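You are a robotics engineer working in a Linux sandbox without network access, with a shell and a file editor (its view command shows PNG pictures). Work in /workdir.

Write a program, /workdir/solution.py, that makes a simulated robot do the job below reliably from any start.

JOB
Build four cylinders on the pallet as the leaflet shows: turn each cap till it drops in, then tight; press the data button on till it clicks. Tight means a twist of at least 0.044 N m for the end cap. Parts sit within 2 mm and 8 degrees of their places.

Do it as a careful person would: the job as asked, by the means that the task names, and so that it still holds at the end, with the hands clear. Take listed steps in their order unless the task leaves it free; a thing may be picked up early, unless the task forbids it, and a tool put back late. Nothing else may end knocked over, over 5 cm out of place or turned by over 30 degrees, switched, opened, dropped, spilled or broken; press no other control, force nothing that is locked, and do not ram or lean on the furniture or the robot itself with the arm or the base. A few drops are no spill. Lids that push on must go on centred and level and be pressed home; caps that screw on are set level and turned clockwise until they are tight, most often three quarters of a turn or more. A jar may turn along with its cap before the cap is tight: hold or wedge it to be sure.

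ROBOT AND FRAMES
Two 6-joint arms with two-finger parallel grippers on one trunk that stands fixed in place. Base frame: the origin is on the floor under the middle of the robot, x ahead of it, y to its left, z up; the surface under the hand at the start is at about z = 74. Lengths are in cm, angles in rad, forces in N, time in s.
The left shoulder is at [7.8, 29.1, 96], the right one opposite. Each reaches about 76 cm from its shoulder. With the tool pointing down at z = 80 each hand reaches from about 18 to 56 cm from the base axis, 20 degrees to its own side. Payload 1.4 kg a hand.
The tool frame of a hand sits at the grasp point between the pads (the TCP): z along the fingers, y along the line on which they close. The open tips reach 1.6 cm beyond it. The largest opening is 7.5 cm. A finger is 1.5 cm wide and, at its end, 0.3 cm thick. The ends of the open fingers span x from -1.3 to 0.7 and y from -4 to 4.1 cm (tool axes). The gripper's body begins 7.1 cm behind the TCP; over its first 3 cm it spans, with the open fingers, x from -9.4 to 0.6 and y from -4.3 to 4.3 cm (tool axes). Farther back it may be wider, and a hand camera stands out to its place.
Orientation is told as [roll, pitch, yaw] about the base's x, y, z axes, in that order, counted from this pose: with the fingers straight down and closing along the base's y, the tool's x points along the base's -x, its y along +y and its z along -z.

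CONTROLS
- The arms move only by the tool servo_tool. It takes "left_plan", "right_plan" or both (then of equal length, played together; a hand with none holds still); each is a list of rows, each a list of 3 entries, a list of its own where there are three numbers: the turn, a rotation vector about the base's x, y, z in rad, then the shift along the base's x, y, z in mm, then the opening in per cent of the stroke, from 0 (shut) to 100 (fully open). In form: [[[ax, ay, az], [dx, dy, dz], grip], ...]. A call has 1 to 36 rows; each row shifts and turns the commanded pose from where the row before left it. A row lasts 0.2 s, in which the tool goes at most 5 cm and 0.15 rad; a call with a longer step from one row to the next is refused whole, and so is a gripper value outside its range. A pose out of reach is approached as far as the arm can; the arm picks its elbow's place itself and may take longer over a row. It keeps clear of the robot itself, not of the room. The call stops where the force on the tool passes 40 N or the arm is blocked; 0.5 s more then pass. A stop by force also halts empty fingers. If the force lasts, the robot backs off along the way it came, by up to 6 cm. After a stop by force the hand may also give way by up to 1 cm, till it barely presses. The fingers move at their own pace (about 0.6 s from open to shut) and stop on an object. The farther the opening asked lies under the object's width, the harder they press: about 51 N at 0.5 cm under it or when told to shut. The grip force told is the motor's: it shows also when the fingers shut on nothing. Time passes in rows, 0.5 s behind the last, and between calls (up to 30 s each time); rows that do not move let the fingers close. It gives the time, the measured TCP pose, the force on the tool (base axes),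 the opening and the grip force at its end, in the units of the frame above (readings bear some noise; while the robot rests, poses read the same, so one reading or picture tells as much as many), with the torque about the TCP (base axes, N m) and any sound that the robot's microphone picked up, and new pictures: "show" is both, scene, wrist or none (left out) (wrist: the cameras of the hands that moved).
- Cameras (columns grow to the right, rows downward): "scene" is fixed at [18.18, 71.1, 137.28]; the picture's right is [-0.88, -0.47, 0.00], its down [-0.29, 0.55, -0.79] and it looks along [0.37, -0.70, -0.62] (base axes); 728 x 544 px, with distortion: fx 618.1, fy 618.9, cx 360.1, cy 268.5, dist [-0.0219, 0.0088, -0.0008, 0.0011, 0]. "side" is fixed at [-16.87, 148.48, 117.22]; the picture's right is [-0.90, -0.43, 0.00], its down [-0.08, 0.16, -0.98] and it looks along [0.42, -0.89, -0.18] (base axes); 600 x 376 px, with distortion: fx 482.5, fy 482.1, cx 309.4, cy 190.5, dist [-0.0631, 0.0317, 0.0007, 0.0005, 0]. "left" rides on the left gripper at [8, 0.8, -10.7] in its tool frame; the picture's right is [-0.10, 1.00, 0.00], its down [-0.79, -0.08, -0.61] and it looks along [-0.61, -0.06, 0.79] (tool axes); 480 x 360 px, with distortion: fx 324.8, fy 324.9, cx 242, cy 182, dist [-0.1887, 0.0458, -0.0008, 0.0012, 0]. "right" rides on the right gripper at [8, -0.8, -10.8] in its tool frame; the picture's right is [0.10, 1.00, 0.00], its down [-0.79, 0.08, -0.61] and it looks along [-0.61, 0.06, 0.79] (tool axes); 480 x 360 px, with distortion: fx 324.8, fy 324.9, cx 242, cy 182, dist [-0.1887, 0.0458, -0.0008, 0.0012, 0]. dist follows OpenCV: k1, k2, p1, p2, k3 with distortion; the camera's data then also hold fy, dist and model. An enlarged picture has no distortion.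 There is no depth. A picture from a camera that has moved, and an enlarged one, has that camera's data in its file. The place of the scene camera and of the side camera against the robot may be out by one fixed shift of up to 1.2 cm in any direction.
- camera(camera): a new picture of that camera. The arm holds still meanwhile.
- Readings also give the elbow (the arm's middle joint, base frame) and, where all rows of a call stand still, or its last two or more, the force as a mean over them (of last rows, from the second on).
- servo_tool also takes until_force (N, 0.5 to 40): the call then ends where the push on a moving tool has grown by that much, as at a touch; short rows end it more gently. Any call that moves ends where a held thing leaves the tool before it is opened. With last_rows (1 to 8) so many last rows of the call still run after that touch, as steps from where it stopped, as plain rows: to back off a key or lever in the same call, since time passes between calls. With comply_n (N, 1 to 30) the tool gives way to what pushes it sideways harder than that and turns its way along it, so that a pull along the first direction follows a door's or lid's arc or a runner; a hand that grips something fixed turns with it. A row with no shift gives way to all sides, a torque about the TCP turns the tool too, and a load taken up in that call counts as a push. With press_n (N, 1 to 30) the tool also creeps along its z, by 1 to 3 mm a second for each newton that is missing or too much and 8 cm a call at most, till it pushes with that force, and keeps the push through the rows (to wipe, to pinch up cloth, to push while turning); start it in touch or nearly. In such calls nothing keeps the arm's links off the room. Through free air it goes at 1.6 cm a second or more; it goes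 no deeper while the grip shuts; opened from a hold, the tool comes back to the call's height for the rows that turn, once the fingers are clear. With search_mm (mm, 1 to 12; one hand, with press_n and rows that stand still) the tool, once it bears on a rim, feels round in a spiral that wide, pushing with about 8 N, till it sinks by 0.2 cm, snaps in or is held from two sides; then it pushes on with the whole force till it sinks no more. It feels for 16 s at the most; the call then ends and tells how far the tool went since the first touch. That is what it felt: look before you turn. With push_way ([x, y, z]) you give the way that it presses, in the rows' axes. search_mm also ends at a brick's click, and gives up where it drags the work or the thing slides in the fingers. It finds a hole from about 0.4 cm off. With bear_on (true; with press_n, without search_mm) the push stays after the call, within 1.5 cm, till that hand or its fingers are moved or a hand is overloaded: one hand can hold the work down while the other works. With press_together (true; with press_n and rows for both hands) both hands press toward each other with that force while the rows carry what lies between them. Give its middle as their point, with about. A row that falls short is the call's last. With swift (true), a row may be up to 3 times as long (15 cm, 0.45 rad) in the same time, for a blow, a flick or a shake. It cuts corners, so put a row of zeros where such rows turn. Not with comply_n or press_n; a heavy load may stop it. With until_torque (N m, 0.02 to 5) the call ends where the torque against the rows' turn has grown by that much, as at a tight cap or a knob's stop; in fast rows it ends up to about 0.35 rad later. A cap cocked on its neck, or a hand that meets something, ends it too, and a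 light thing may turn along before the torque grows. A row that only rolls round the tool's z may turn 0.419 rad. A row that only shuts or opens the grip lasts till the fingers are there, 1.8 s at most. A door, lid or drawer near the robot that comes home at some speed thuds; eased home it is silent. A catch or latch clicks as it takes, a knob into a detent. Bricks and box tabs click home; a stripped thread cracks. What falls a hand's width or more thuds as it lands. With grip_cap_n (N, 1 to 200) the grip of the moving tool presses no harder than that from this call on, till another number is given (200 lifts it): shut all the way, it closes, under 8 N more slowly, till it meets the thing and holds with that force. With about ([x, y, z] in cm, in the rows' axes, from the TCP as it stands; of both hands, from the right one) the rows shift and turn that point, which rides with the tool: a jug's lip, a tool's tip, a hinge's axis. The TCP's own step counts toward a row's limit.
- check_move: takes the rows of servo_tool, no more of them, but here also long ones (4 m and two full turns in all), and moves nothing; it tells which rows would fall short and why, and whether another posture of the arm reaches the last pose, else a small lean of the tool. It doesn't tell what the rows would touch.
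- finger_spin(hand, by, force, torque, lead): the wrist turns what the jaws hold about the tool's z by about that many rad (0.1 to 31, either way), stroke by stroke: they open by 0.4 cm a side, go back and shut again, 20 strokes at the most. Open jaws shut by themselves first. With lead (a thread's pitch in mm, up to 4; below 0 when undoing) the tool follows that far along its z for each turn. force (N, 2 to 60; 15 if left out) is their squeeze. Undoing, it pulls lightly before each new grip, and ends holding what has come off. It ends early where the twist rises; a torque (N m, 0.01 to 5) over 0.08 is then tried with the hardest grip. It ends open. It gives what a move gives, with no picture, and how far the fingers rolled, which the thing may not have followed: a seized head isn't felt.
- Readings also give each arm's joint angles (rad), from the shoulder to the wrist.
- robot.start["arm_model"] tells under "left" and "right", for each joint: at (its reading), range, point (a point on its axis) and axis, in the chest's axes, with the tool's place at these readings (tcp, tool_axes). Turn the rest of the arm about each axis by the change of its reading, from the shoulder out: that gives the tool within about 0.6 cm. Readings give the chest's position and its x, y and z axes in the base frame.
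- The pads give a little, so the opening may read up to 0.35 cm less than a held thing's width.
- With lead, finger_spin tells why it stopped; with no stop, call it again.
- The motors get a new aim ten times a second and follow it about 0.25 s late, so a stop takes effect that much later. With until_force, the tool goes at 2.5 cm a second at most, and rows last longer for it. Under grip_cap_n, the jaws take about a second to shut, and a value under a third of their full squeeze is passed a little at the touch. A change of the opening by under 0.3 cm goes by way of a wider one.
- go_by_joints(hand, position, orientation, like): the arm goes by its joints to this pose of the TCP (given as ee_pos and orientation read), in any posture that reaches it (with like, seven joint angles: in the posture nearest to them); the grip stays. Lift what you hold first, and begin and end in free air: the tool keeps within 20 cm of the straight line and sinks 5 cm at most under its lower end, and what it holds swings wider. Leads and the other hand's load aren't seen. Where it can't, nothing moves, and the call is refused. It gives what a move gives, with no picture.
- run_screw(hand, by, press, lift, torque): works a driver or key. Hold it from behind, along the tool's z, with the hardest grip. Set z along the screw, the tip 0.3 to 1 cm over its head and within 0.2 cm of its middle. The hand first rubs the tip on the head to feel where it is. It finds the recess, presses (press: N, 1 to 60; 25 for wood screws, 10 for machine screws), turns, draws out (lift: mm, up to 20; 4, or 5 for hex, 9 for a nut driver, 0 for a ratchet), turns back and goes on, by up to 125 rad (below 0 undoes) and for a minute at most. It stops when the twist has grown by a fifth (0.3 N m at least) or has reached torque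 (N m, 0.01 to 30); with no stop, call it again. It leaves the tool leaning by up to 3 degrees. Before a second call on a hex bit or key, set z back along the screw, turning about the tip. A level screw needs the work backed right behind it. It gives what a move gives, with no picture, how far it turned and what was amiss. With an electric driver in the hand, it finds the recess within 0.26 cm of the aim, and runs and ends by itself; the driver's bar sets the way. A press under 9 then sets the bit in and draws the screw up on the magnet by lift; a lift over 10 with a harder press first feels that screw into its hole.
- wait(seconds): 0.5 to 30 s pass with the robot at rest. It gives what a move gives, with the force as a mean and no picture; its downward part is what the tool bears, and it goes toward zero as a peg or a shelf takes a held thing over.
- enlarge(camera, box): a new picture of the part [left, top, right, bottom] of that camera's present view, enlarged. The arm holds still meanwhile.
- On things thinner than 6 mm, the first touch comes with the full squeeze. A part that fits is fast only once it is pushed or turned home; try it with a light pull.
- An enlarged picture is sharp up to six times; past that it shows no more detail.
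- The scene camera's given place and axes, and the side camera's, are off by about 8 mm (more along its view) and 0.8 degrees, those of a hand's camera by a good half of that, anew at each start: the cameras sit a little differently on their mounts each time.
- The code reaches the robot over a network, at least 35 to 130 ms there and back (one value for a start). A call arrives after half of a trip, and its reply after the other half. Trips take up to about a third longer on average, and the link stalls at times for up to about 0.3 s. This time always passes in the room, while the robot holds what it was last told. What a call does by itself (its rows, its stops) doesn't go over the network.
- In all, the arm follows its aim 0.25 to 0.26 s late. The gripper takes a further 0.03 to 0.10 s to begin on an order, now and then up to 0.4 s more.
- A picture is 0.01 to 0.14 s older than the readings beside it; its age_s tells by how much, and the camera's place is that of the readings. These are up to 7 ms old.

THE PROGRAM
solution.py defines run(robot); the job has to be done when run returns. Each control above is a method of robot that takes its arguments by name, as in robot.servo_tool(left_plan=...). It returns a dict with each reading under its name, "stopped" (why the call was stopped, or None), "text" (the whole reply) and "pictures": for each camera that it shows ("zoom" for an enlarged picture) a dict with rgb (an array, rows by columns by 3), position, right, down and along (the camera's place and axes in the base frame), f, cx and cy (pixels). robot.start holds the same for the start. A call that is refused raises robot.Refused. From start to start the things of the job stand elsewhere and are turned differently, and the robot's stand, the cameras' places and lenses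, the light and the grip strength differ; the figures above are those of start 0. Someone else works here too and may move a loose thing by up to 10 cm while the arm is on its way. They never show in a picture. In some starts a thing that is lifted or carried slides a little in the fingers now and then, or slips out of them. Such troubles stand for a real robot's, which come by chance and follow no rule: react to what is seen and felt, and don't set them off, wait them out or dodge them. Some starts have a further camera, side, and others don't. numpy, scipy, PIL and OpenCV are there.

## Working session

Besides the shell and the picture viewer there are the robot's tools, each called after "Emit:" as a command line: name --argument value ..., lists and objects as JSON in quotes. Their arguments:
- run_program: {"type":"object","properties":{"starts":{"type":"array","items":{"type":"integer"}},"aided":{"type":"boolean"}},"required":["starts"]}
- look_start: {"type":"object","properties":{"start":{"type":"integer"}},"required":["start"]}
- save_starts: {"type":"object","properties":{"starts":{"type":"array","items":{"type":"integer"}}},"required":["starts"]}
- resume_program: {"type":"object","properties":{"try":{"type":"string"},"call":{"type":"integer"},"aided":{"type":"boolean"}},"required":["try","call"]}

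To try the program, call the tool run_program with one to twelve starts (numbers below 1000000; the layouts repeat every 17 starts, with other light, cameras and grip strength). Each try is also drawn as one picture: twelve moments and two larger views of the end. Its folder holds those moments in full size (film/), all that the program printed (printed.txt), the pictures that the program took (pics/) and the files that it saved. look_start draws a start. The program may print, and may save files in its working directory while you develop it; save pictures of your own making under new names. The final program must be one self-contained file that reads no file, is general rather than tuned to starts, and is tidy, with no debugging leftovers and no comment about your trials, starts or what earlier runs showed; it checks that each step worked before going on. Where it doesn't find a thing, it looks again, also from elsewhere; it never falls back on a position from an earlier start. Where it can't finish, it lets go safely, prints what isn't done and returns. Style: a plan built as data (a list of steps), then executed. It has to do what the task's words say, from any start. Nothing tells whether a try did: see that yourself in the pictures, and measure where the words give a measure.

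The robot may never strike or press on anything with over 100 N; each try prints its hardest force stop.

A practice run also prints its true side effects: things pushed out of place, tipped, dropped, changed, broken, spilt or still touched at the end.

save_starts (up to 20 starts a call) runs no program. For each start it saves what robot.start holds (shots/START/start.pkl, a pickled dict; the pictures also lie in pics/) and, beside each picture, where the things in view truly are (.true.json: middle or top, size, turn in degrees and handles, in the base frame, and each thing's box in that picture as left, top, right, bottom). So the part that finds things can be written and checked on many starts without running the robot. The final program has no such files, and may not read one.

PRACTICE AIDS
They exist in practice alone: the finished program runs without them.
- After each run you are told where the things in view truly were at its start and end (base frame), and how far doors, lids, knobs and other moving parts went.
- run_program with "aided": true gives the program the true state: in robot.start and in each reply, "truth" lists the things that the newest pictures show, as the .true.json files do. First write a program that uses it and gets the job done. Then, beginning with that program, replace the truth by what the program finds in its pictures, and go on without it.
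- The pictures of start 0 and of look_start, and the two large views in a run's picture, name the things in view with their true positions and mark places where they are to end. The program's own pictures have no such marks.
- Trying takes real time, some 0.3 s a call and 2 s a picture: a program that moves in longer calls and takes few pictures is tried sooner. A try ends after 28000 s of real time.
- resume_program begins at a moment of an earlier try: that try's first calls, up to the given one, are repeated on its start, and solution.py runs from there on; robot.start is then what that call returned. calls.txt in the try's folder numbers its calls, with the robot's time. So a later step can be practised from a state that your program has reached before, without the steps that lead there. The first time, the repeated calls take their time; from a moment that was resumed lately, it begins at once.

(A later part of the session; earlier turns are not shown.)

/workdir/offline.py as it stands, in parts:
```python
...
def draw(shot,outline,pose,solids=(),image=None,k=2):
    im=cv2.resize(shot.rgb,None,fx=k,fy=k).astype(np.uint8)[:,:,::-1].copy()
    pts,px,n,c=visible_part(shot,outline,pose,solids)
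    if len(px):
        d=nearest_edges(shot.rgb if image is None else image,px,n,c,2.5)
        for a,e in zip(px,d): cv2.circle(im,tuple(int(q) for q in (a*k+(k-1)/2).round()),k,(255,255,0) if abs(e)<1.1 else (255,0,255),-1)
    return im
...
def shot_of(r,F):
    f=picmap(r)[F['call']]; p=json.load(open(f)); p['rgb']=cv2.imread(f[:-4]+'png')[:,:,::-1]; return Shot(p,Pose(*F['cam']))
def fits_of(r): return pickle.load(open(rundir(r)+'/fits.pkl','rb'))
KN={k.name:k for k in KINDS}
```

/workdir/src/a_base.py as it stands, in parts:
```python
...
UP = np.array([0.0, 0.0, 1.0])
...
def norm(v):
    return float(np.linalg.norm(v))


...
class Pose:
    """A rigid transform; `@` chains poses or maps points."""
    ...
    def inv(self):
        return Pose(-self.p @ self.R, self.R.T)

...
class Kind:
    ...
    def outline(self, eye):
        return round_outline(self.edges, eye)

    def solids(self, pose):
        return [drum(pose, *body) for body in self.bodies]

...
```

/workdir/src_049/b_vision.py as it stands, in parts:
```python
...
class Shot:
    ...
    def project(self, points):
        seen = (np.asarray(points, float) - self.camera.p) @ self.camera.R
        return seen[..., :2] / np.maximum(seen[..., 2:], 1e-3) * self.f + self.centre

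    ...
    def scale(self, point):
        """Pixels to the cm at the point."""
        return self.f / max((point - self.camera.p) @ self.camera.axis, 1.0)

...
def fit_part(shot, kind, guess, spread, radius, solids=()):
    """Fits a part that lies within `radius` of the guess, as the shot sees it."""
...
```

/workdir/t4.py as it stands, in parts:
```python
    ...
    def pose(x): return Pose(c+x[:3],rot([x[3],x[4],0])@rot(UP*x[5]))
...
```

```bash
cd /workdir && cat y1.py; grep -n -E "STEP|TROUBLE|route|grasp err|fit [0-9]+ data|robot's body" runs/049_start108/log.txt | sed -n 1,50p | cut -c1-260
```

```text
import os
def run(robot):
    robot=Logged(robot); Dev.most=MOST; Dev.longest=LONGEST
    job,first=restore(Job,robot) if STATE else (Job(robot),0)
    try:
        for n in range(first,LAST):
            snap(job,n); say('STEP',n,PLAN[n])
            t=job.carry_out(PLAN[n])
            if t: say('GAVE UP',n,PLAN[n],t,loud=True); break
            if n==0: say('pallet',job.pallet.p,job.middle,[k.name for k in job.missing()],' '.join(f"{p.kind.name[:3]}{f2(p.place[:2],0)}" for p in job.loose))
        else: snap(job,LAST)
        job.finish()
    finally: say('real',time.monotonic()-Dev.began,'cpu',time.process_time(),loud=True); pickle.dump(Dev.fits, open("fits.pkl", "wb"))
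2:[0 0s] STEP 0 find the pallet and the parts
70:[33 25s]   fit 33 data button [36.52,30.33,74.12] moved [-0.14,0.22,0.12] tilt [0.4,-2.6] q 0.15 65
111:[76 52s]   fit 76 data button [29.04,20.77,73.85] moved [0.2,0.13,-0.15] tilt [-0.2,-0.9] q 0.98 109
206:[133 93s] STEP 1 data button on the pin
209:[136 100s]   fit 136 data button [26.84,20.8,73.96] moved [-0.06,0.09,-0.04] tilt [-0.3,0.4] q 0.96 109
212:[138 102s]   fit 138 data button [26.8,20.86,74.02] moved [0.01,0.01,0.02] tilt [0.1,0.0] q 1.0 109
214:[139 103s]     l 2 d [0.32,-0.06,-1.54] w [0.0,0.0,0.01] -> [26.68,19.82,76.7] F [-0.3,0.8,0.4] T [-0.04,0.06,0.0] g 3.81 0.1  left hand out of reach, approached as far as the arm can: row 2 (row 2: the arm would meet the robot's body; short by 0.6 cm and 
215:[139 103s] grasp err [-0.2,0.07,0.54]
217:[140 105s] grasp err [0.2,0.06,0.41]
219:[141 105s] grasp err [0.12,0.09,0.4]
221:[142 106s] grasp err [0.12,0.09,0.4]
223:[143 107s] grasp err [0.12,0.09,0.4]
225:[144 108s] grasp err [0.12,0.09,0.4]
227:[145 108s] grasp err [0.11,0.09,0.4]
229:[146 109s] grasp err [0.11,0.09,0.4]
231:[147 110s] grasp err [0.11,0.09,0.4]
233:[148 111s] grasp err [0.11,0.09,0.4]
235:[149 112s] TROUBLE the fingers did not get round the data button
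249:[175 124s]   fit 175 data button [28.73,20.75,73.87] moved [0.06,0.19,-0.13] tilt [-0.3,-0.8] q 0.98 109
252:[178 133s]   fit 178 data button [26.73,20.89,74.02] moved [-0.05,0.19,0.02] tilt [-0.0,0.3] q 0.98 109
255:[180 134s]   fit 180 data button [26.71,20.84,74.02] moved [-0.03,-0.08,0.02] tilt [0.0,0.0] q 0.99 109
258:[181 135s] grasp err [-0.15,-0.0,0.03]
261:[184 139s]   fit 184 data button [26.22,21.14,76.24] moved [-0.12,0.03,0.05] tilt [0.7,-0.4] q 0.98 91
272:[188 144s]   fit 188 data button [43.87,-0.32,81.92] moved [0.03,-0.04,-0.06] tilt [0.4,-0.0] q 1.0 90
278:[191 148s]   fit 191 data button [42.93,-0.47,79.15] moved [-0.01,0.01,0.02] tilt [0.0,0.2] q 1.0 90
285:[194 150s]   fit 194 data button [42.82,-0.55,79.27] moved [0.0,-0.0,-0.0] tilt [-0.1,0.2] q 1.0 90
292:[197 152s]   fit 197 data button [42.82,-0.59,78.2] moved [-0.01,0.01,0.01] tilt [0.1,0.1] q 0.99 90
300:[201 155s]   fit 201 data button [42.89,-0.5,78.17] moved [0.01,0.02,0.02] tilt [0.1,-0.5] q 0.93 109
301:[201 155s]   fit 201 data button [42.89,-0.5,78.18] moved [0.01,0.02,-0.67] tilt [0.1,-0.5] q 0.92 109
304:[201 155s] STEP 2 data button on the pin
311:[205 157s]   fit 205 data button [42.9,-0.46,78.16] moved [0.0,0.01,0.01] tilt [0.0,-0.5] q 0.97 109
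312:[205 157s]   fit 205 data button [42.9,-0.46,78.16] moved [0.0,0.01,-0.69] tilt [0.0,-0.5] q 0.97 109
318:[208 160s]   fit 208 data button [42.88,-0.49,78.17] moved [-0.0,0.01,0.02] tilt [0.2,-0.5] q 0.94 109
319:[208 160s]   fit 208 data button [42.88,-0.49,78.17] moved [-0.0,0.01,-0.68] tilt [0.2,-0.5] q 0.94 109
327:[212 166s]   fit 212 data button [42.9,-0.45,78.15] moved [0.0,-0.0,0.0] tilt [0.4,-0.4] q 0.96 109
328:[212 166s]   fit 212 data button [42.9,-0.45,78.15] moved [0.0,0.0,-0.7] tilt [0.4,-0.4] q 0.95 109
331:[212 166s] STEP 3 wide-bore barrel at pocket 1
339:[217 175s] grasp err [0.06,0.06,0.06]
417:[252 202s] STEP 4 narrow-bore barrel at pocket 3
426:[258 216s] grasp err [-0.3,0.13,-0.31]
428:[259 218s] grasp err [0.21,-0.12,0.34]
430:[260 220s] grasp err [0.05,-0.15,0.22]
432:[261 221s] grasp err [-0.0,-0.11,0.17]
434:[262 222s] grasp err [-0.03,-0.08,-0.05]
480:[282 240s] STEP 5 narrow-bore barrel at pocket 4
489:[288 246s] grasp err [-0.15,-0.12,-0.19]
491:[289 248s] grasp err [0.27,0.15,0.45]
493:[290 250s] grasp err [-0.03,-0.19,0.15]
495:[291 251s] grasp err [-0.07,-0.05,0.1]
559:[320 276s] STEP 6 wide-bore barrel at pocket 2
```

```bash
cd /workdir && cat offline.py; cat t21.py
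```

```text
"""helpers to use src/ offline"""
import glob,json,pickle,os
src=''.join(open(f).read() for f in sorted(glob.glob('/workdir/src/[a-z]_*.py')))
exec(compile(src,'src','exec'))
def pic(run,n):
    f=glob.glob(f'{run}/pics/{n:03d}_*.json')[0]; p=json.load(open(f)); p['rgb']=cv2.imread(f[:-4]+'png')[:,:,::-1]; return p
def campose(p):
    u,_,v=np.linalg.svd(np.array([p[a] for a in ('right','down','along')]).T); return Pose(p['position'],u@v)
def draw(shot,outline,pose,solids=(),image=None,k=2):
    im=cv2.resize(shot.rgb,None,fx=k,fy=k).astype(np.uint8)[:,:,::-1].copy()
    pts,px,n,c=visible_part(shot,outline,pose,solids)
    if len(px):
        d=nearest_edges(shot.rgb if image is None else image,px,n,c,2.5)
        for a,e in zip(px,d): cv2.circle(im,tuple(int(q) for q in (a*k+(k-1)/2).round()),k,(255,255,0) if abs(e)<1.1 else (255,0,255),-1)
    return im
def rundir(r): return sorted(glob.glob(f'/workdir/runs/{r}*'),key=len)[0]
@functools.lru_cache(None)
def picmap(r):
    d=rundir(r); calls=[int(l.split()[0]) for l in open(d+'/calls.txt') if l.split()[-1]=='enlarge']; pics=sorted(glob.glob(d+'/pics/*_zoom.json'),key=lambda f:int(os.path.basename(f).split('_')[0]))
    return dict(zip(calls[::-1],pics[::-1]))
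def shot_of(r,F):
    f=picmap(r)[F['call']]; p=json.load(open(f)); p['rgb']=cv2.imread(f[:-4]+'png')[:,:,::-1]; return Shot(p,Pose(*F['cam']))
def fits_of(r): return pickle.load(open(rundir(r)+'/fits.pkl','rb'))
KN={k.name:k for k in KINDS}
from offline import *; import time
NAMES={k.name:k for k in KINDS}; NAMES['coil spring']=SPRING
for n in range(17):
    S=pickle.load(open(f'shots/{n}/start.pkl','rb'))
    class R: start=S
    H=[Hand(R,'left'),Hand(R,'right')]; T={}
    for g in glob.glob(f'shots/{n}/pics/*.true.json'):
        d=json.load(open(g)); d=d['things'] if isinstance(d,dict) else d
        for t in d: T[tuple(t['centre'])]=t
    T=list(T.values()); p=[t for t in T if 'pallet' in t['name']][0]; pal=Pose([*p['centre'][:2],PLATE],rot(UP*np.radians(p['yaw'])))
    L=[Loose(CAP,np.r_[t['centre'][:2],TABLE]) for t in T if t['name']=='end cap']
    filled=[[BARRELS[i],PISTONS[i],SPRING] for i in range(4)]+[[BUTTON]]
    for bite in (0.25,0.45):
        CAP.bite=bite; room=Room(pal.p[1],pal,filled,L,[]); out=[]
        for i in range(4):
            end=pal@np.r_[POCKETS[i],CAP.seat]
            w=room.carries(H,CAP,end,end); out.append(f"{w[0].hand.name[0]}{w[0].lean:.2f}/{w[0].cost:.1f}" if w else 'NONE')
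        for l in L:
            w=room.carries(H,CAP,l.place,l.place); out.append(f"[{w[0].cost:.1f}]" if w else '[NONE]')
        print(n,bite,' '.join(out))
```

```bash
cd /workdir && grep -h -c "robot's body" runs/04[79]*/log.txt | tr '\n' ' '; echo; grep "robot's body" runs/04[479]*/log.txt | sed 's/F \[.*left hand out/ L out/; s/F \[.*right hand out/ R out/' | cut -c1-250 | awk -F: '{c[$1]++; if (c[$1]<=2) print}'; sed -n 204,216p runs/049_start108/log.txt | cut -c1-250
```

```text
0 0 0 14 0 32 0 0 0 0 0 0 74 0 0 0 0 0 3 1 0 0 0 0 
runs/044_start59/log.txt:[308 272s]     r 4 d [-0.7,-0.64,4.71] w [-0.0,0.0,0.0] -> [25.91,-8.42,75.62]  R out of reach, approached as far as the arm can: row 2 (row 2: the arm would meet the robot's body; short by 1.1 cm and 0.0 rad)
runs/044_start59/log.txt:[309 272s]     r 2 d [-0.35,-0.32,2.35] w [-0.0,0.0,0.0] -> [25.89,-8.43,75.6]  R out of reach, approached as far as the arm can: row 1 (row 1: the arm would meet the robot's body; short by 1.2 cm and 0.0 rad)
runs/047_start73/log.txt:[236 254s]     r 3 d [-0.32,0.17,-2.06] w [0.01,0.0,-0.0] -> [21.08,-10.93,78.5]  R out of reach, approached as far as the arm can: row 2 (row 2: the arm would meet the robot's body; short by 0.7 cm and 0.0 rad)
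runs/047_start73/log.txt:[237 255s]     r 1 d [-0.11,0.06,-0.69] w [0.0,0.0,-0.0] -> [21.07,-10.93,78.5]  R out of reach, approached as far as the arm can: row 1 (row 1: the arm would meet the robot's body; short by 0.7 cm and 0.0 rad)
runs/047_start76/log.txt:[1121 1309s]     l 5 d [-2.05,0.52,-4.54] w [0.01,0.02,-0.0] -> [28.27,-1.65,78.64]  L out of reach, approached as far as the arm can: row 4 (row 4: the arm would meet the robot's body; short by 0.9 cm and 0.0 rad)
runs/047_start76/log.txt:[1122 1310s]     l 1 d [-0.41,0.1,-0.91] w [0.0,0.0,-0.0] -> [28.27,-1.65,78.64]  L out of reach, approached as far as the arm can: row 1 (row 1: the arm would meet the robot's body; short by 1.0 cm and 0.0 rad)
runs/049_start100/log.txt:[447 390s]     l 13 d [-2.21,-9.12,-17.21] w [0.03,0.57,-0.76] -> [19.66,30.35,82.59]  L out of reach, approached as far as the arm can: row 13 (row 13: the arm would meet the robot's body; short by 0.5 cm and 0.0 rad)
runs/049_start100/log.txt:[449 392s]     l 4 d [-2.33,-0.48,-3.75] w [0.01,0.0,0.0] -> [18.33,30.17,80.57]  L out of reach, approached as far as the arm can: row 3 (row 3: the arm would meet the robot's body; short by 0.8 cm and 0.0 rad)
runs/049_start107/log.txt:[238 242s]     r 3 d [-0.19,0.11,-2.15] w [0.01,0.01,0.0] -> [21.05,-10.85,79.08]  R out of reach, approached as far as the arm can: row 1 (row 1: the arm would meet the robot's body; short by 0.7 cm and 0.0 rad)
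runs/049_start107/log.txt:[239 243s]     r 2 d [-0.13,0.07,-1.43] w [0.01,0.0,0.0] -> [21.05,-10.85,79.08]  R out of reach, approached as far as the arm can: row 1 (row 1: the arm would meet the robot's body; short by 0.7 cm and 0.0 rad)
runs/049_start108/log.txt:[139 103s]     l 2 d [0.32,-0.06,-1.54] w [0.0,0.0,0.01] -> [26.68,19.82,76.7]  L out of reach, approached as far as the arm can: row 2 (row 2: the arm would meet the robot's body; short by 0.6 cm and 0.0 rad)
[133 93s] pallet [43.92,0.38,78.15] -2.25 [] nar[56.0,-6.0] sma[51.0,22.0] sma[62.0,-7.0] spr[60.0,-0.0] end[66.0,-20.0] wid[41.0,22.0] lar[49.0,26.0] spr[26.0,-13.0] spr[37.0,-27.0] end[37.0,-21.0] lar[59.0,26.0] spr[51.0,-12.0] end[56.0,-22.0] dat[
[133 93s] SNAP 1
[133 93s] STEP 1 data button on the pin
[134 97s]     r 6 d [-3.69,-9.4,-1.23] w [-0.02,-0.19,-0.32] -> [21.36,-39.49,99.74] F [1.1,-0.2,0.2] T [-0.01,0.04,-0.05] g 7.49 0.0  
[135 100s]     l 12 d [4.61,-18.15,-18.73] w [-0.01,-0.02,-0.89] -> [28.29,21.37,81.15] F [-0.5,0.1,1.7] T [0.02,0.09,0.01] g 3.81 0.1  
[136 100s]   fit 136 data button [26.84,20.8,73.96] moved [-0.06,0.09,-0.04] tilt [-0.3,0.4] q 0.96 109
[136 100s]   level l q [0.332,0.063,0.0,2.48,0.361,1.461,-0.211] offs [0.0,-0.1,-0.6,2.9,3.1,-1.6] skew [-0.07,0.43,0.01] sag 0.02 T
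[137 102s]     l 4 d [-1.56,-1.54,-3.46] w [0.0,0.0,-0.01] -> [26.53,19.8,77.7] F [0.1,1.3,1.2] T [0.03,0.06,0.0] g 3.81 0.1  
[138 102s]   fit 138 data button [26.8,20.86,74.02] moved [0.01,0.01,0.02] tilt [0.1,0.0] q 1.0 109
[138 102s]   level l q [0.421,0.154,0.0,2.574,0.173,1.48,-0.141] offs [0.0,-0.1,-0.6,2.9,3.1,-1.6] skew [-0.11,0.38,0.02] sag -0.01 T
[139 103s]     l 2 d [0.32,-0.06,-1.54] w [0.0,0.0,0.01] -> [26.68,19.82,76.7] F [-0.3,0.8,0.4] T [-0.04,0.06,0.0] g 3.81 0.1  left hand out of reach, approached as far as the arm can: row 2 (row 2: the arm would meet the robot's body; short by 0.6 c
[139 103s] grasp err [-0.2,0.07,0.54]
[140 105s]     l 7 d [0.2,-0.07,-0.33] w [-0.0,-0.0,0.01] -> [27.08,19.81,76.58] F [1.9,-1.3,-0.5] T [0.02,0.1,-0.02] g 3.81 0.1  
```

```bash
cd /workdir && grep -n -E "fit [0-9]+ small piston|TROUBLE|STEP" runs/049_start100/log.txt | sed -n '/STEP 9/,/STEP 11/p' | cut -c1-170 | head -60; grep -n -E "STEP" runs/049_start100/log.txt | sed -n 8,12p
```

```text
696:[360 327s] STEP 9 small piston at pocket 4
698:[362 335s]   fit 362 small piston [19.38,29.77,73.69] moved [0.01,-0.03,-0.31] tilt [0.2,-0.1] q 0.65 88
699:[362 335s]   fit 362 small piston [19.38,29.77,73.67] moved [0.0,0.0,-0.02] tilt [0.2,-0.1] q 0.65 88
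700:[362 335s]   fit 362 small piston [19.41,29.84,75.26] moved [0.06,0.04,0.37] tilt [-1.2,-0.1] q 0.66 93
701:[362 335s]   fit 362 small piston [19.38,29.77,73.68] moved [-0.07,-0.04,-0.38] tilt [0.2,-0.1] q 0.65 88
702:[362 335s]   fit 362 small piston [19.38,29.77,73.73] moved [0.38,0.19,-0.27] tilt [0.1,-0.1] q 0.63 89
703:[362 335s]   fit 362 small piston [19.38,29.77,73.69] moved [-0.0,-0.0,-0.04] tilt [0.2,-0.1] q 0.65 88
704:[362 335s]   fit 362 small piston [19.43,29.82,75.32] moved [0.08,0.02,0.43] tilt [-1.5,0.5] q 0.69 96
705:[362 335s]   fit 362 small piston [19.38,29.77,73.7] moved [-0.08,-0.02,-0.42] tilt [0.2,-0.1] q 0.65 88
708:[364 337s]   fit 364 small piston [19.27,29.8,73.86] moved [0.01,-0.08,-0.14] tilt [-0.8,-0.0] q 0.82 84
715:[367 342s] TROUBLE the small piston is not in the fingers
729:[379 350s]   fit 379 small piston [33.34,-7.97,73.97] moved [-0.24,0.46,-0.03] tilt [-2.2,-2.7] q 0.55 78
730:[379 350s]   fit 379 small piston [33.35,-7.96,73.98] moved [0.01,0.01,0.0] tilt [-3.2,-3.1] q 0.61 77
731:[379 350s]   fit 379 small piston [33.11,-7.42,74.47] moved [0.13,-0.25,-0.33] tilt [-3.2,-4.0] q 0.49 77
732:[379 350s]   fit 379 small piston [33.45,-8.17,73.75] moved [-0.27,0.58,0.6] tilt [-3.1,-3.7] q 0.65 77
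733:[381 350s]   fit 381 small piston [27.14,-7.42,74.6] moved [-0.16,0.65,0.6] tilt [0.3,-1.5] q 0.46 76
734:[381 350s]   fit 381 small piston [27.06,-7.19,74.82] moved [-0.08,0.22,0.22] tilt [1.8,-1.8] q 0.46 76
735:[381 350s]   fit 381 small piston [26.9,-6.56,75.58] moved [-0.01,0.05,0.13] tilt [1.1,-0.5] q 0.53 76
736:[381 350s]   fit 381 small piston [26.95,-6.71,75.43] moved [-0.19,0.66,0.7] tilt [1.1,-0.6] q 0.55 76
737:[382 350s]   fit 382 small piston [40.16,-3.79,74.0] moved [0.0,0.0,0.0] tilt [0.0,0.0] q 0.0 0
748:[406 364s]   fit 406 small piston [30.98,-6.57,73.41] moved [-0.2,0.04,-0.59] tilt [0.6,-2.2] q 0.45 76
749:[406 364s]   fit 406 small piston [30.96,-6.34,73.22] moved [-0.02,0.23,-0.19] tilt [1.2,-2.1] q 0.41 76
750:[406 364s]   fit 406 small piston [31.06,-7.65,74.23] moved [0.01,-0.17,0.03] tilt [2.2,-2.9] q 0.53 76
751:[406 364s]   fit 406 small piston [30.96,-6.76,73.44] moved [-0.03,-0.02,-0.01] tilt [3.1,-1.9] q 0.41 76
752:[407 364s]   fit 407 small piston [25.02,-6.86,74.43] moved [-0.01,-0.53,0.43] tilt [0.5,-0.6] q 0.43 76
753:[407 364s]   fit 407 small piston [25.04,-7.08,74.63] moved [0.03,-0.22,0.2] tilt [1.3,-1.2] q 0.47 76
754:[407 364s]   fit 407 small piston [25.34,-8.39,75.76] moved [0.13,-0.4,0.37] tilt [-0.2,-2.6] q 0.38 76
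755:[407 364s]   fit 407 small piston [25.05,-7.0,74.57] moved [0.17,-0.83,0.71] tilt [0.6,-1.7] q 0.43 76
756:[408 364s]   fit 408 small piston [46.34,-15.98,73.78] moved [-0.09,0.29,-0.22] tilt [0.3,-0.2] q 0.36 76
757:[408 364s]   fit 408 small piston [46.35,-15.87,73.67] moved [0.01,0.11,-0.11] tilt [0.6,-0.2] q 0.37 76
758:[408 364s]   fit 408 small piston [46.33,-16.18,73.94] moved [0.14,0.53,-0.57] tilt [1.5,0.2] q 0.41 76
759:[408 364s]   fit 408 small piston [46.45,-15.67,73.39] moved [-0.05,-0.32,0.29] tilt [0.9,1.8] q 0.37 76
760:[410 364s]   fit 410 small piston [15.92,32.69,74.01] moved [-0.08,-0.4,0.01] tilt [0.5,-0.1] q 0.72 76
761:[410 364s]   fit 410 small piston [15.95,32.56,74.08] moved [0.03,-0.14,0.07] tilt [0.5,-0.2] q 0.72 76
762:[410 364s]   fit 410 small piston [16.03,32.14,74.28] moved [-0.1,0.5,-0.26] tilt [0.6,-0.4] q 0.72 76
763:[410 364s]   fit 410 small piston [15.85,33.05,73.83] moved [0.14,-0.69,0.37] tilt [0.4,0.1] q 0.72 76
764:[416 364s]   fit 416 small piston [68.14,3.63,73.46] moved [-0.09,-0.14,-0.54] tilt [1.0,1.2] q 0.39 76
765:[416 364s]   fit 416 small piston [68.2,3.75,73.36] moved [0.06,0.13,-0.1] tilt [1.4,1.7] q 0.38 76
766:[416 364s]   fit 416 small piston [67.51,2.16,74.4] moved [-0.23,-0.56,0.27] tilt [1.6,0.9] q 0.41 76
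767:[416 364s]   fit 416 small piston [67.83,2.97,73.85] moved [-0.09,-0.1,0.12] tilt [2.6,0.4] q 0.45 76
773:[421 371s]   fit 421 small piston [32.92,-7.99,74.41] moved [0.07,0.01,0.41] tilt [2.3,0.5] q 0.57 76
774:[421 371s]   fit 421 small piston [32.79,-7.76,74.69] moved [-0.13,0.23,0.29] tilt [3.0,0.5] q 0.54 76
775:[421 371s]   fit 421 small piston [32.48,-7.16,75.5] moved [-0.11,0.15,0.17] tilt [2.7,1.3] q 0.53 76
776:[421 371s]   fit 421 small piston [33.1,-8.34,73.95] moved [-0.16,0.34,0.47] tilt [2.4,-0.0] q 0.54 76
777:[427 371s]   fit 427 small piston [43.61,-22.16,73.56] moved [-0.14,0.22,-0.44] tilt [0.4,1.6] q 0.16 76
784:[437 379s]   fit 437 small piston [28.15,-23.57,73.63] moved [0.06,-0.22,-0.37] tilt [-0.0,3.2] q 0.19 80
785:[441 379s]   fit 441 small piston [26.18,-23.38,73.99] moved [-0.02,0.07,-0.01] tilt [0.2,0.7] q 0.29 17
786:[444 379s]   fit 444 small piston [17.88,30.58,73.82] moved [-0.02,0.66,-0.18] tilt [0.1,0.5] q 0.94 77
787:[445 379s]   fit 445 small piston [22.66,37.31,74.08] moved [0.47,0.38,0.08] tilt [-0.7,0.5] q 0.37 76
788:[445 379s]   fit 445 small piston [22.73,37.39,74.0] moved [0.07,0.08,-0.07] tilt [-2.3,1.8] q 0.38 76
789:[445 379s]   fit 445 small piston [22.7,36.64,74.47] moved [0.03,0.26,-0.19] tilt [-2.8,1.6] q 0.39 76
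790:[445 379s]   fit 445 small piston [22.75,37.53,73.91] moved [-0.01,-0.12,0.1] tilt [-2.7,2.1] q 0.39 76
793:[448 390s]   fit 448 small piston [18.16,29.84,73.89] moved [0.0,-0.1,-0.11] tilt [-0.1,0.4] q 0.83 83
797:[451 392s]   fit 451 small piston [18.18,29.92,73.87] moved [0.04,0.02,-0.13] tilt [0.1,-0.1] q 0.51 83
799:[453 394s]   fit 453 small piston [18.16,29.92,73.8] moved [0.02,-0.09,-0.2] tilt [-0.2,0.4] q 0.8 84
800:[453 394s]   fit 453 small piston [18.16,29.92,73.8] moved [-0.0,-0.0,-0.0] tilt [-0.1,0.3] q 0.8 84
801:[453 394s]   fit 453 small piston [18.14,29.96,74.08] moved [0.02,-0.06,-0.91] tilt [0.6,-0.4] q 0.71 83
802:[453 394s]   fit 453 small piston [18.18,29.81,73.03] moved [-0.01,-0.0,0.42] tilt [0.0,0.9] q 0.71 84
807:[457 397s]   fit 457 small piston [18.14,29.91,73.86] moved [0.01,-0.07,-0.14] tilt [-0.2,-0.1] q 0.77 83
892:[530 469s] TROUBLE the fingers did not get round the small piston
499:[275 240s] STEP 7 large piston at pocket 1
596:[320 286s] STEP 8 small piston at pocket 3
696:[360 327s] STEP 9 small piston at pocket 4
1112:[673 578s] STEP 10 large piston at pocket 2
1193:[707 612s] STEP 11 spring at pocket 1
```

```bash
cd /workdir && cat > t22.py <<'E'
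from offline import *
r='049_start100'; F=fits_of(r); ims=[]
for call,idx in ((362,0),(362,6),(364,0),(451,0),(453,0),(457,0)):
    f=[x for x in F if x['call']==call and x['kind']=='small piston'][idx]; sh=shot_of(r,f); k=KN[f['kind']]; pose=Pose(*f['pose'])
    im=draw(sh,k.outline(pose.inv()@sh.camera.p),pose,k.solids(pose)+f['solids'],k=3)
    c=(sh.project(pose@(UP*0.8))*3).astype(int); h=int(sh.scale(pose.p)*1.5*3)
    im=cv2.copyMakeBorder(im,h,h,h,h,cv2.BORDER_CONSTANT); im=cv2.resize(im[c[1]:c[1]+2*h,c[0]:c[0]+2*h],(450,450)); ims.append(im)
    print(call,f['q'],np.round(pose.inv()@sh.camera.p,2))
cv2.imwrite('m.png',np.vstack([np.hstack(ims[:3]),np.hstack(ims[3:])]))
E
python3 t22.py; sed -n 790,900p runs/049_start100/log.txt | cut -c1-200 | sed -n '1,30p;100,104p'
```

```text
362 0.6477272727272727 [-0.66  0.66 22.34]
362 0.6875 [-0.09  0.41 20.72]
364 0.8214285714285714 [-0.82  0.99 18.38]
451 0.5060240963855421 [-1.25  2.36 19.76]
453 0.7976190476190477 [-0.58  1.86 22.96]
457 0.7710843373493976 [-0.86  1.92 21.56]
[445 379s]   fit 445 small piston [22.75,37.53,73.91] moved [-0.01,-0.12,0.1] tilt [-2.7,2.1] q 0.39 76
[446 387s]     r 11 d [-2.0,-25.5,-0.79] w [0.03,-0.23,-1.0] -> [22.32,-39.99,99.58] F [1.6,0.0,0.6] T [-0.01,0.02,0.01] g 7.49 0.2  
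[447 390s]     l 13 d [-2.21,-9.12,-17.21] w [0.03,0.57,-0.76] -> [19.66,30.35,82.59] F [1.0,-1.2,2.4] T [0.12,0.11,0.0] g 2.98 0.1  left hand out of reach, approached as far as the arm can: row 13 (r
[448 390s]   fit 448 small piston [18.16,29.84,73.89] moved [0.0,-0.1,-0.11] tilt [-0.1,0.4] q 0.83 83
[448 390s]   level l q [0.171,0.305,0.0,2.332,0.929,1.648,-0.321] offs [0.0,0.7,-2.2,-0.5,1.4,3.6] skew [-0.08,-0.31,-0.03] sag 0.02 T
[449 392s]     l 4 d [-2.33,-0.48,-3.75] w [0.01,0.0,0.0] -> [18.33,30.17,80.57] F [1.5,0.8,0.9] T [0.01,0.01,-0.02] g 2.37 0.0  left hand out of reach, approached as far as the arm can: row 3 (row 3:
[450 392s]     l 1 d [-0.58,-0.12,-0.94] w [0.0,0.0,0.0] -> [18.16,30.11,80.42] F [0.5,0.9,2.4] T [0.04,0.01,0.0] g 2.37 0.1  left hand out of reach, approached as far as the arm can: row 1 (row 1: th
[451 392s]   fit 451 small piston [18.18,29.92,73.87] moved [0.04,0.02,-0.13] tilt [0.1,-0.1] q 0.51 83
[452 394s]     l 3 d [0.66,-0.3,3.23] w [0.0,0.0,0.0] -> [18.72,29.88,83.42] F [1.2,-0.3,-1.6] T [0.01,-0.06,0.02] g 2.37 0.0  
[453 394s]   fit 453 small piston [18.16,29.92,73.8] moved [0.02,-0.09,-0.2] tilt [-0.2,0.4] q 0.8 84
[453 394s]   fit 453 small piston [18.16,29.92,73.8] moved [-0.0,-0.0,-0.0] tilt [-0.1,0.3] q 0.8 84
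[453 394s]   fit 453 small piston [18.14,29.96,74.08] moved [0.02,-0.06,-0.91] tilt [0.6,-0.4] q 0.71 83
[453 394s]   fit 453 small piston [18.18,29.81,73.03] moved [-0.01,-0.0,0.42] tilt [0.0,0.9] q 0.71 84
[453 394s]   level l q [0.208,0.26,0.0,2.354,0.96,1.646,-0.29] offs [0.0,0.7,-2.2,-0.5,1.4,3.6] skew [-0.33,0.03,-0.14] sag 0.21 T
[454 395s]     l 5 d [-1.39,0.04,-4.76] w [-0.01,-0.01,0.01] -> [18.37,29.83,81.92] F [0.3,-0.3,1.3] T [0.01,0.02,-0.05] g 2.37 0.1  left hand out of reach, approached as far as the arm can: row 3 (ro
[455 396s]     l 2 d [-0.56,0.02,-1.91] w [-0.0,-0.0,0.0] -> [18.37,29.83,81.92] F [0.6,0.3,0.4] T [0.03,-0.02,-0.07] g 2.37 0.1  left hand out of reach, approached as far as the arm can: row 1 (row 1
[456 397s]     l 1 d [-0.28,0.01,-0.95] w [-0.0,-0.0,0.0] -> [18.37,29.83,81.92] F [0.0,0.9,0.8] T [-0.01,0.03,-0.03] g 2.37 0.0  left hand out of reach, approached as far as the arm can: row 1 (row 1
[457 397s]   fit 457 small piston [18.14,29.91,73.86] moved [0.01,-0.07,-0.14] tilt [-0.2,-0.1] q 0.77 83
[457 397s]   level l q [0.209,0.302,0.0,2.386,0.888,1.642,-0.283] offs [0.0,0.7,-2.2,-0.5,1.4,3.6] skew [-0.2,0.14,-0.09] sag 0.35 T
[458 398s]     l 7 d [-1.35,0.11,-4.9] w [-0.01,-0.01,0.0] -> [18.34,29.87,81.85] F [0.2,0.5,0.4] T [0.02,0.0,-0.01] g 2.37 0.1  left hand out of reach, approached as far as the arm can: row 1 (row 1:
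[459 399s]     l 6 d [-1.16,0.1,-4.2] w [-0.01,-0.01,0.0] -> [18.34,29.86,81.86] F [-0.6,1.1,0.2] T [0.02,0.03,-0.01] g 2.37 0.1  left hand out of reach, approached as far as the arm can: row 1 (row 1
[460 400s]     l 5 d [-0.96,0.08,-3.5] w [-0.01,-0.01,0.0] -> [18.34,29.86,81.85] F [-0.3,-0.9,1.4] T [0.03,0.02,-0.06] g 2.37 0.2  left hand out of reach, approached as far as the arm can: row 1 (row
[461 400s]     l 4 d [-0.77,0.07,-2.8] w [-0.01,-0.01,0.0] -> [18.34,29.86,81.85] F [0.1,0.5,-0.2] T [0.04,0.06,0.01] g 2.37 0.0  left hand out of reach, approached as far as the arm can: row 1 (row 1
[462 401s]     l 3 d [-0.58,0.05,-2.1] w [-0.0,-0.0,0.0] -> [18.33,29.86,81.85] F [0.6,0.6,0.9] T [0.02,0.0,-0.04] g 2.37 0.1  left hand out of reach, approached as far as the arm can: row 1 (row 1: t
[463 402s]     l 2 d [-0.39,0.03,-1.4] w [-0.0,-0.0,0.0] -> [18.33,29.86,81.85] F [0.4,-0.1,1.1] T [0.01,0.01,-0.03] g 2.37 0.0  left hand out of reach, approached as far as the arm can: row 1 (row 1:
[464 403s]     l 1 d [-0.19,0.02,-0.7] w [-0.0,-0.0,0.0] -> [18.33,29.86,81.85] F [0.9,0.9,1.0] T [0.05,0.03,0.0] g 2.37 0.0  left hand out of reach, approached as far as the arm can: row 1 (row 1: th
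[464 403s] grasp err [1.33,-0.07,5.02]
[465 404s]     l 14 d [-1.4,0.09,-4.66] w [-0.01,-0.01,0.0] -> [18.17,29.84,83.25] F [-0.2,0.2,0.7] T [0.02,0.09,-0.06] g 2.37 0.1  left hand out of reach, approached as far as the arm can: row 4 (row
[466 405s]     l 10 d [-1.21,0.05,-5.8] w [-0.01,-0.01,0.0] -> [18.18,29.85,83.26] F [-0.3,-0.3,-1.8] T [0.02,-0.02,-0.01] g 2.37 0.0  left hand out of reach, approached as far as the arm can: row 1 (
[467 406s]     l 9 d [-1.0,0.0,-5.19] w [-0.01,-0.01,0.0] -> [18.18,29.85,83.26] F [0.2,0.5,-1.0] T [-0.02,-0.04,0.0] g 2.37 0.1  left hand out of reach, approached as far as the arm can: row 1 (row 1
[528 467s]     l 5 d [-0.54,0.37,-2.44] w [-0.0,-0.0,-0.0] -> [18.09,28.89,80.28] F [0.6,-1.0,-0.6] T [0.0,0.01,0.0] g 2.37 0.1  left hand out of reach, approached as far as the arm can: row 1 (row 1:
[529 467s]     l 4 d [-0.14,0.03,-1.99] w [-0.0,-0.0,-0.0] -> [18.09,28.89,80.28] F [0.6,-0.2,-0.2] T [0.03,0.02,0.01] g 2.37 0.1  left hand out of reach, approached as far as the arm can: row 1 (row 
[530 469s]     l 3 d [0.25,-0.31,-1.54] w [0.0,0.0,0.0] -> [18.29,28.7,78.82] F [0.7,1.5,2.5] T [0.06,0.09,-0.06] g 2.37 0.0  
[530 469s] TROUBLE the fingers did not get round the small piston
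[531 470s]     l 3 d [0.0,0.0,0.0] w [0.0,0.0,0.0] -> [18.29,28.69,78.83] F [-0.1,0.8,0.4] T [0.01,-0.01,-0.04] g 3.39 0.1  
```

View /workdir/m.png

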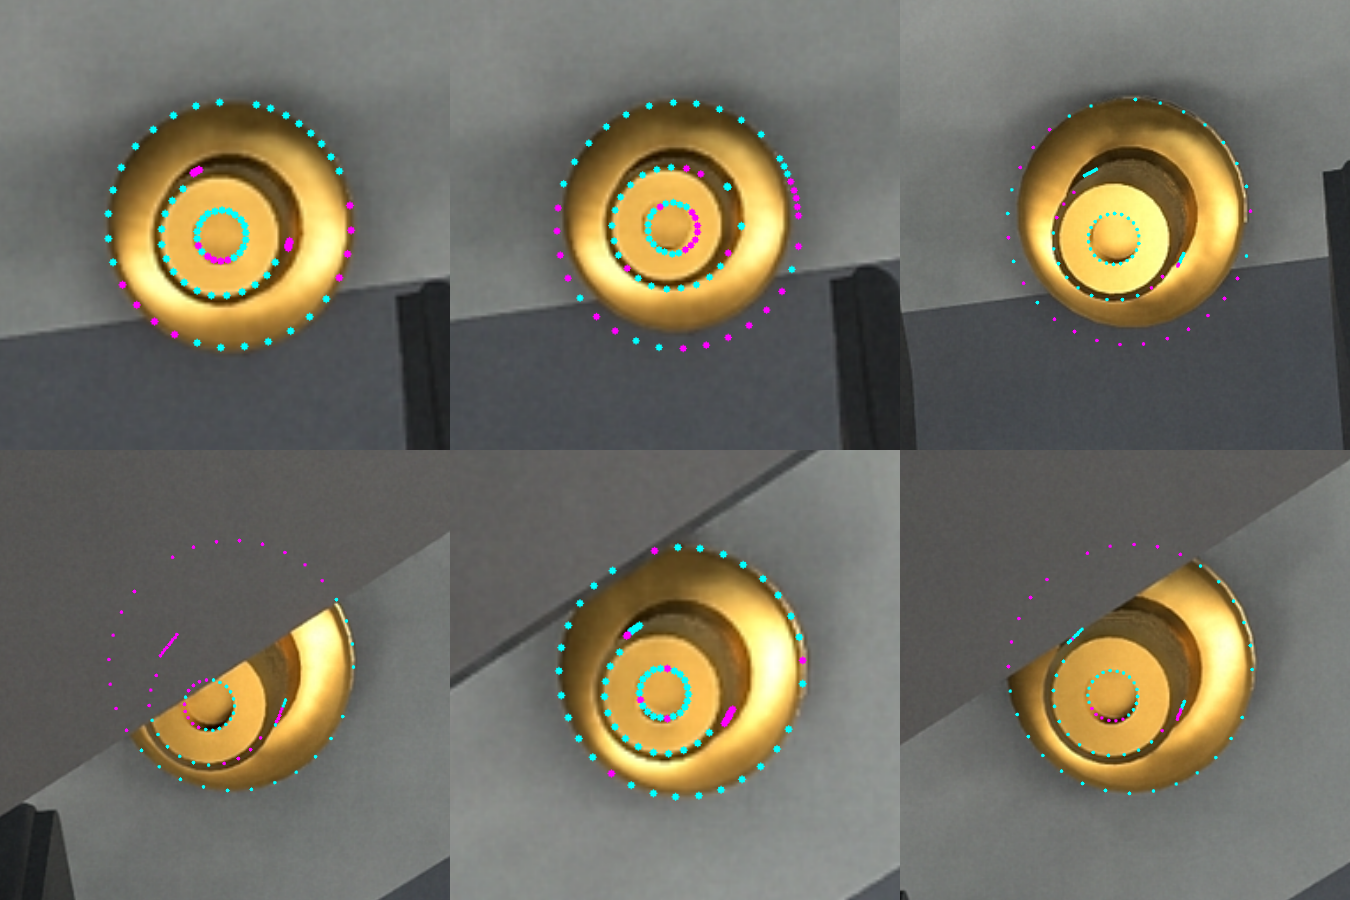

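```bash
cd /workdir && cat > t23.py <<'E'
from offline import *
import sys
old=round_outline
def new(edges, eye, centre=(0.0,0.0,0.0)):
    off=eye-np.array(centre,float)
    if norm(off[:2])<0.15*off[2]: edges=[e for e in edges if e[0]!='flanks']
    return old(edges,eye,centre)
for d in sorted(glob.glob('runs/04[479]_*')):
    r=os.path.basename(d)
    try: F=fits_of(r)
    except Exception as e: continue
    for f in F:
        if f['kind'] in ('pallet','spring','end cap') or f['q']<0.45: continue
        pose=Pose(*f['pose']); e=pose.inv()@f['cam'][0]
        if norm(e[:2])>0.15*e[2] or e[2]>24: continue
        try: sh=shot_of(r,f)
        except Exception as ex: continue
        k=KN[f['kind']]; out=[]
        for fn in (old,new):
            round_outline=fn
            m=fit_part(sh,k,Pose(*f['guess']),f['spread'],f['radius'],f['solids']); out.append(f"q{m.quality:.2f} z{m.pose.p[2]:.2f} t{np.degrees(m.pose.tilt):.1f}")
        print(r,f['call'],f['kind'],np.round(e,1),'guess z %.1f'%f['guess'][0][2],' -> '.join(out),flush=True)
E
time python3 t23.py | head -70
```

```text
044_start52 81 data button [-1.  -1.3 20.8] guess z 74.0 q0.96 z74.40 t2.5 -> q0.96 z74.40 t2.5
044_start52 83 data button [-1.4 -1.6 17.6] guess z 74.0 q0.99 z73.94 t1.1 -> q0.99 z73.94 t1.1
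044_start52 87 data button [-1.4 -1.8 15.9] guess z 76.2 q1.00 z76.17 t0.1 -> q1.00 z76.17 t0.1
044_start52 89 data button [-1.4 -1.8 15.9] guess z 79.2 q0.99 z79.25 t0.2 -> q0.99 z79.25 t0.2
044_start52 94 data button [-0.7 -0.9 19.7] guess z 74.0 q1.00 z74.22 t0.4 -> q1.00 z74.22 t0.4
047_start69 83 data button [-0.9 -1.3 20.3] guess z 74.0 q1.00 z74.44 t2.4 -> q1.00 z74.44 t2.4
047_start69 85 data button [-1.2 -1.5 17.6] guess z 74.0 q1.00 z73.95 t0.6 -> q1.00 z73.95 t0.6
047_start69 90 data button [-1.4 -1.6 15.9] guess z 76.1 q0.99 z76.14 t0.2 -> q0.99 z76.14 t0.2
047_start69 92 data button [-1.3 -0.7 16. ] guess z 79.4 q0.94 z79.38 t3.1 -> q0.94 z79.38 t3.1
047_start69 97 data button [-0.6 -0.9 19.8] guess z 74.0 q1.00 z74.18 t2.4 -> q1.00 z74.18 t2.4
047_start83 403 small piston [-1.1  1.4 22.2] guess z 74.0 q0.67 z73.55 t1.7 -> q0.67 z73.55 t1.7
047_start83 403 small piston [-1.1  1.4 22.3] guess z 73.6 q0.67 z73.51 t1.8 -> q0.67 z73.51 t1.8
047_start83 403 small piston [-1.2  0.6 21.7] guess z 74.7 q0.62 z74.12 t1.7 -> q0.62 z74.12 t1.7
047_start83 403 small piston [-1.2  1.4 22.4] guess z 72.4 q0.67 z73.37 t1.9 -> q0.67 z73.37 t1.9
047_start83 403 small piston [-1.1  0.7 22.2] guess z 74.0 q0.61 z73.61 t1.3 -> q0.61 z73.61 t1.3
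047_start83 403 small piston [-1.2  0.7 22.3] guess z 73.6 q0.66 z73.52 t1.6 -> q0.66 z73.52 t1.6
047_start83 403 small piston [-1.5  1.4 21.3] guess z 74.7 q0.65 z74.49 t2.8 -> q0.65 z74.49 t2.8
047_start83 403 small piston [-1.   1.3 23.9] guess z 72.3 q0.69 z71.86 t0.9 -> q0.69 z71.86 t0.9
047_start83 405 small piston [-1.   0.7 21.9] guess z 74.0 q0.93 z73.88 t1.0 -> q0.93 z73.88 t1.0
047_start83 407 small piston [-1.2  0.8 18. ] guess z 74.0 q0.86 z74.00 t0.3 -> q0.86 z74.00 t0.3
047_start83 411 small piston [-1.6  1.  16.4] guess z 76.1 q0.87 z76.17 t0.6 -> q0.87 z76.17 t0.6
047_start83 413 small piston [-1.7  1.  16.4] guess z 79.2 q0.89 z79.25 t1.1 -> q0.89 z79.25 t1.1
047_start83 418 small piston [-0.9  0.4 20.5] guess z 74.0 q0.68 z74.03 t0.6 -> q0.68 z74.03 t0.6
047_start83 418 small piston [-1.   0.4 20.5] guess z 74.0 q0.71 z74.02 t0.7 -> q0.71 z74.02 t0.7
047_start83 418 small piston [-0.9  0.3 20.3] guess z 75.2 q0.70 z74.25 t0.7 -> q0.70 z74.25 t0.7
047_start83 418 small piston [-0.6  1.1 21.7] guess z 72.8 q0.69 z72.79 t1.9 -> q0.69 z72.79 t1.9
049_start100 362 small piston [-0.7  0.7 22.3] guess z 74.0 q0.65 z73.69 t0.2 -> q0.65 z73.69 t0.2
049_start100 362 small piston [-0.7  0.7 22.4] guess z 73.7 q0.65 z73.67 t0.3 -> q0.65 z73.67 t0.3
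049_start100 362 small piston [-0.2  0.6 20.8] guess z 74.9 q0.66 z75.26 t1.2 -> q0.66 z75.26 t1.2
049_start100 362 small piston [-0.6  0.7 22.3] guess z 74.1 q0.65 z73.68 t0.2 -> q0.65 z73.68 t0.2
049_start100 362 small piston [-0.6  0.7 22.3] guess z 74.0 q0.63 z73.73 t0.2 -> q0.63 z73.73 t0.2
049_start100 362 small piston [-0.7  0.7 22.3] guess z 73.7 q0.65 z73.69 t0.2 -> q0.65 z73.69 t0.2
049_start100 362 small piston [-0.1  0.4 20.7] guess z 74.9 q0.69 z75.32 t1.6 -> q0.69 z75.32 t1.6
049_start100 362 small piston [-0.7  0.7 22.3] guess z 74.1 q0.65 z73.70 t0.2 -> q0.65 z73.70 t0.2
049_start100 364 small piston [-0.8  1.  18.4] guess z 74.0 q0.82 z73.86 t0.8 -> q0.82 z73.86 t0.8
049_start100 448 small piston [ 0.3  2.7 21.9] guess z 74.0 q0.83 z73.89 t0.4 -> q0.83 z73.89 t0.4
049_start100 451 small piston [-1.2  2.4 19.8] guess z 74.0 q0.51 z73.87 t0.2 -> q0.51 z73.87 t0.2
049_start100 453 small piston [-0.6  1.9 23. ] guess z 74.0 q0.80 z73.80 t0.4 -> q0.80 z73.80 t0.4
049_start100 453 small piston [-0.6  1.9 23. ] guess z 73.8 q0.80 z73.80 t0.4 -> q0.80 z73.80 t0.4
049_start100 453 small piston [-0.9  2.1 22.6] guess z 75.0 q0.71 z74.08 t0.8 -> q0.71 z74.08 t0.8
049_start100 453 small piston [-0.7  1.8 23.7] guess z 72.6 q0.71 z73.03 t0.9 -> q0.71 z73.03 t0.9
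049_start100 457 small piston [-0.9  1.9 21.6] guess z 74.0 q0.77 z73.86 t0.2 -> q0.77 z73.86 t0.2
049_start100 617 small piston [ 0.7  1.8 21.6] guess z 74.0 q0.83 z73.93 t0.2 -> q0.83 z73.93 t0.2
049_start100 619 small piston [-1.   1.  18.1] guess z 74.0 q0.58 z74.07 t0.3 -> q0.58 z74.07 t0.3
049_start100 623 small piston [-1.4  0.7 16.9] guess z 76.1 q0.84 z75.87 t0.8 -> q0.84 z75.87 t0.8
049_start100 625 small piston [-1.5  1.  16.9] guess z 79.0 q0.93 z78.99 t0.7 -> q0.93 z78.99 t0.7
049_start100 630 small piston [-0.   1.1 20.9] guess z 74.0 q0.62 z73.86 t0.1 -> q0.62 z73.86 t0.1
049_start100 630 small piston [ 0.1  0.8 21.4] guess z 73.9 q0.76 z73.40 t1.1 -> q0.76 z73.40 t1.1
049_start100 630 small piston [ 0.2  0.3 19.9] guess z 74.6 q0.63 z74.89 t2.4 -> q0.63 z74.89 t2.4
049_start100 630 small piston [ 0.1  0.7 21.5] guess z 72.2 q0.78 z73.28 t1.3 -> q0.78 z73.28 t1.3
049_start103 101 data button [-0.5 -1.5 21.1] guess z 74.0 q1.00 z74.27 t3.4 -> q1.00 z74.27 t3.4
049_start103 103 data button [-0.9 -1.8 17.6] guess z 74.0 q1.00 z74.00 t1.2 -> q1.00 z74.00 t1.2
049_start103 108 data button [-1.  -1.9 16.1] guess z 76.0 q0.97 z76.11 t0.5 -> q0.97 z76.11 t0.5
049_start103 110 data button [-1.  -1.1 16.2] guess z 79.1 q0.93 z79.09 t2.6 -> q0.93 z79.09 t2.6
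049_start103 115 data button [-0.5 -0.9 20.1] guess z 74.0 q1.00 z74.17 t2.5 -> q1.00 z74.17 t2.5
real	0m10.809s
user	0m9.758s
sys	0m0.339s
```

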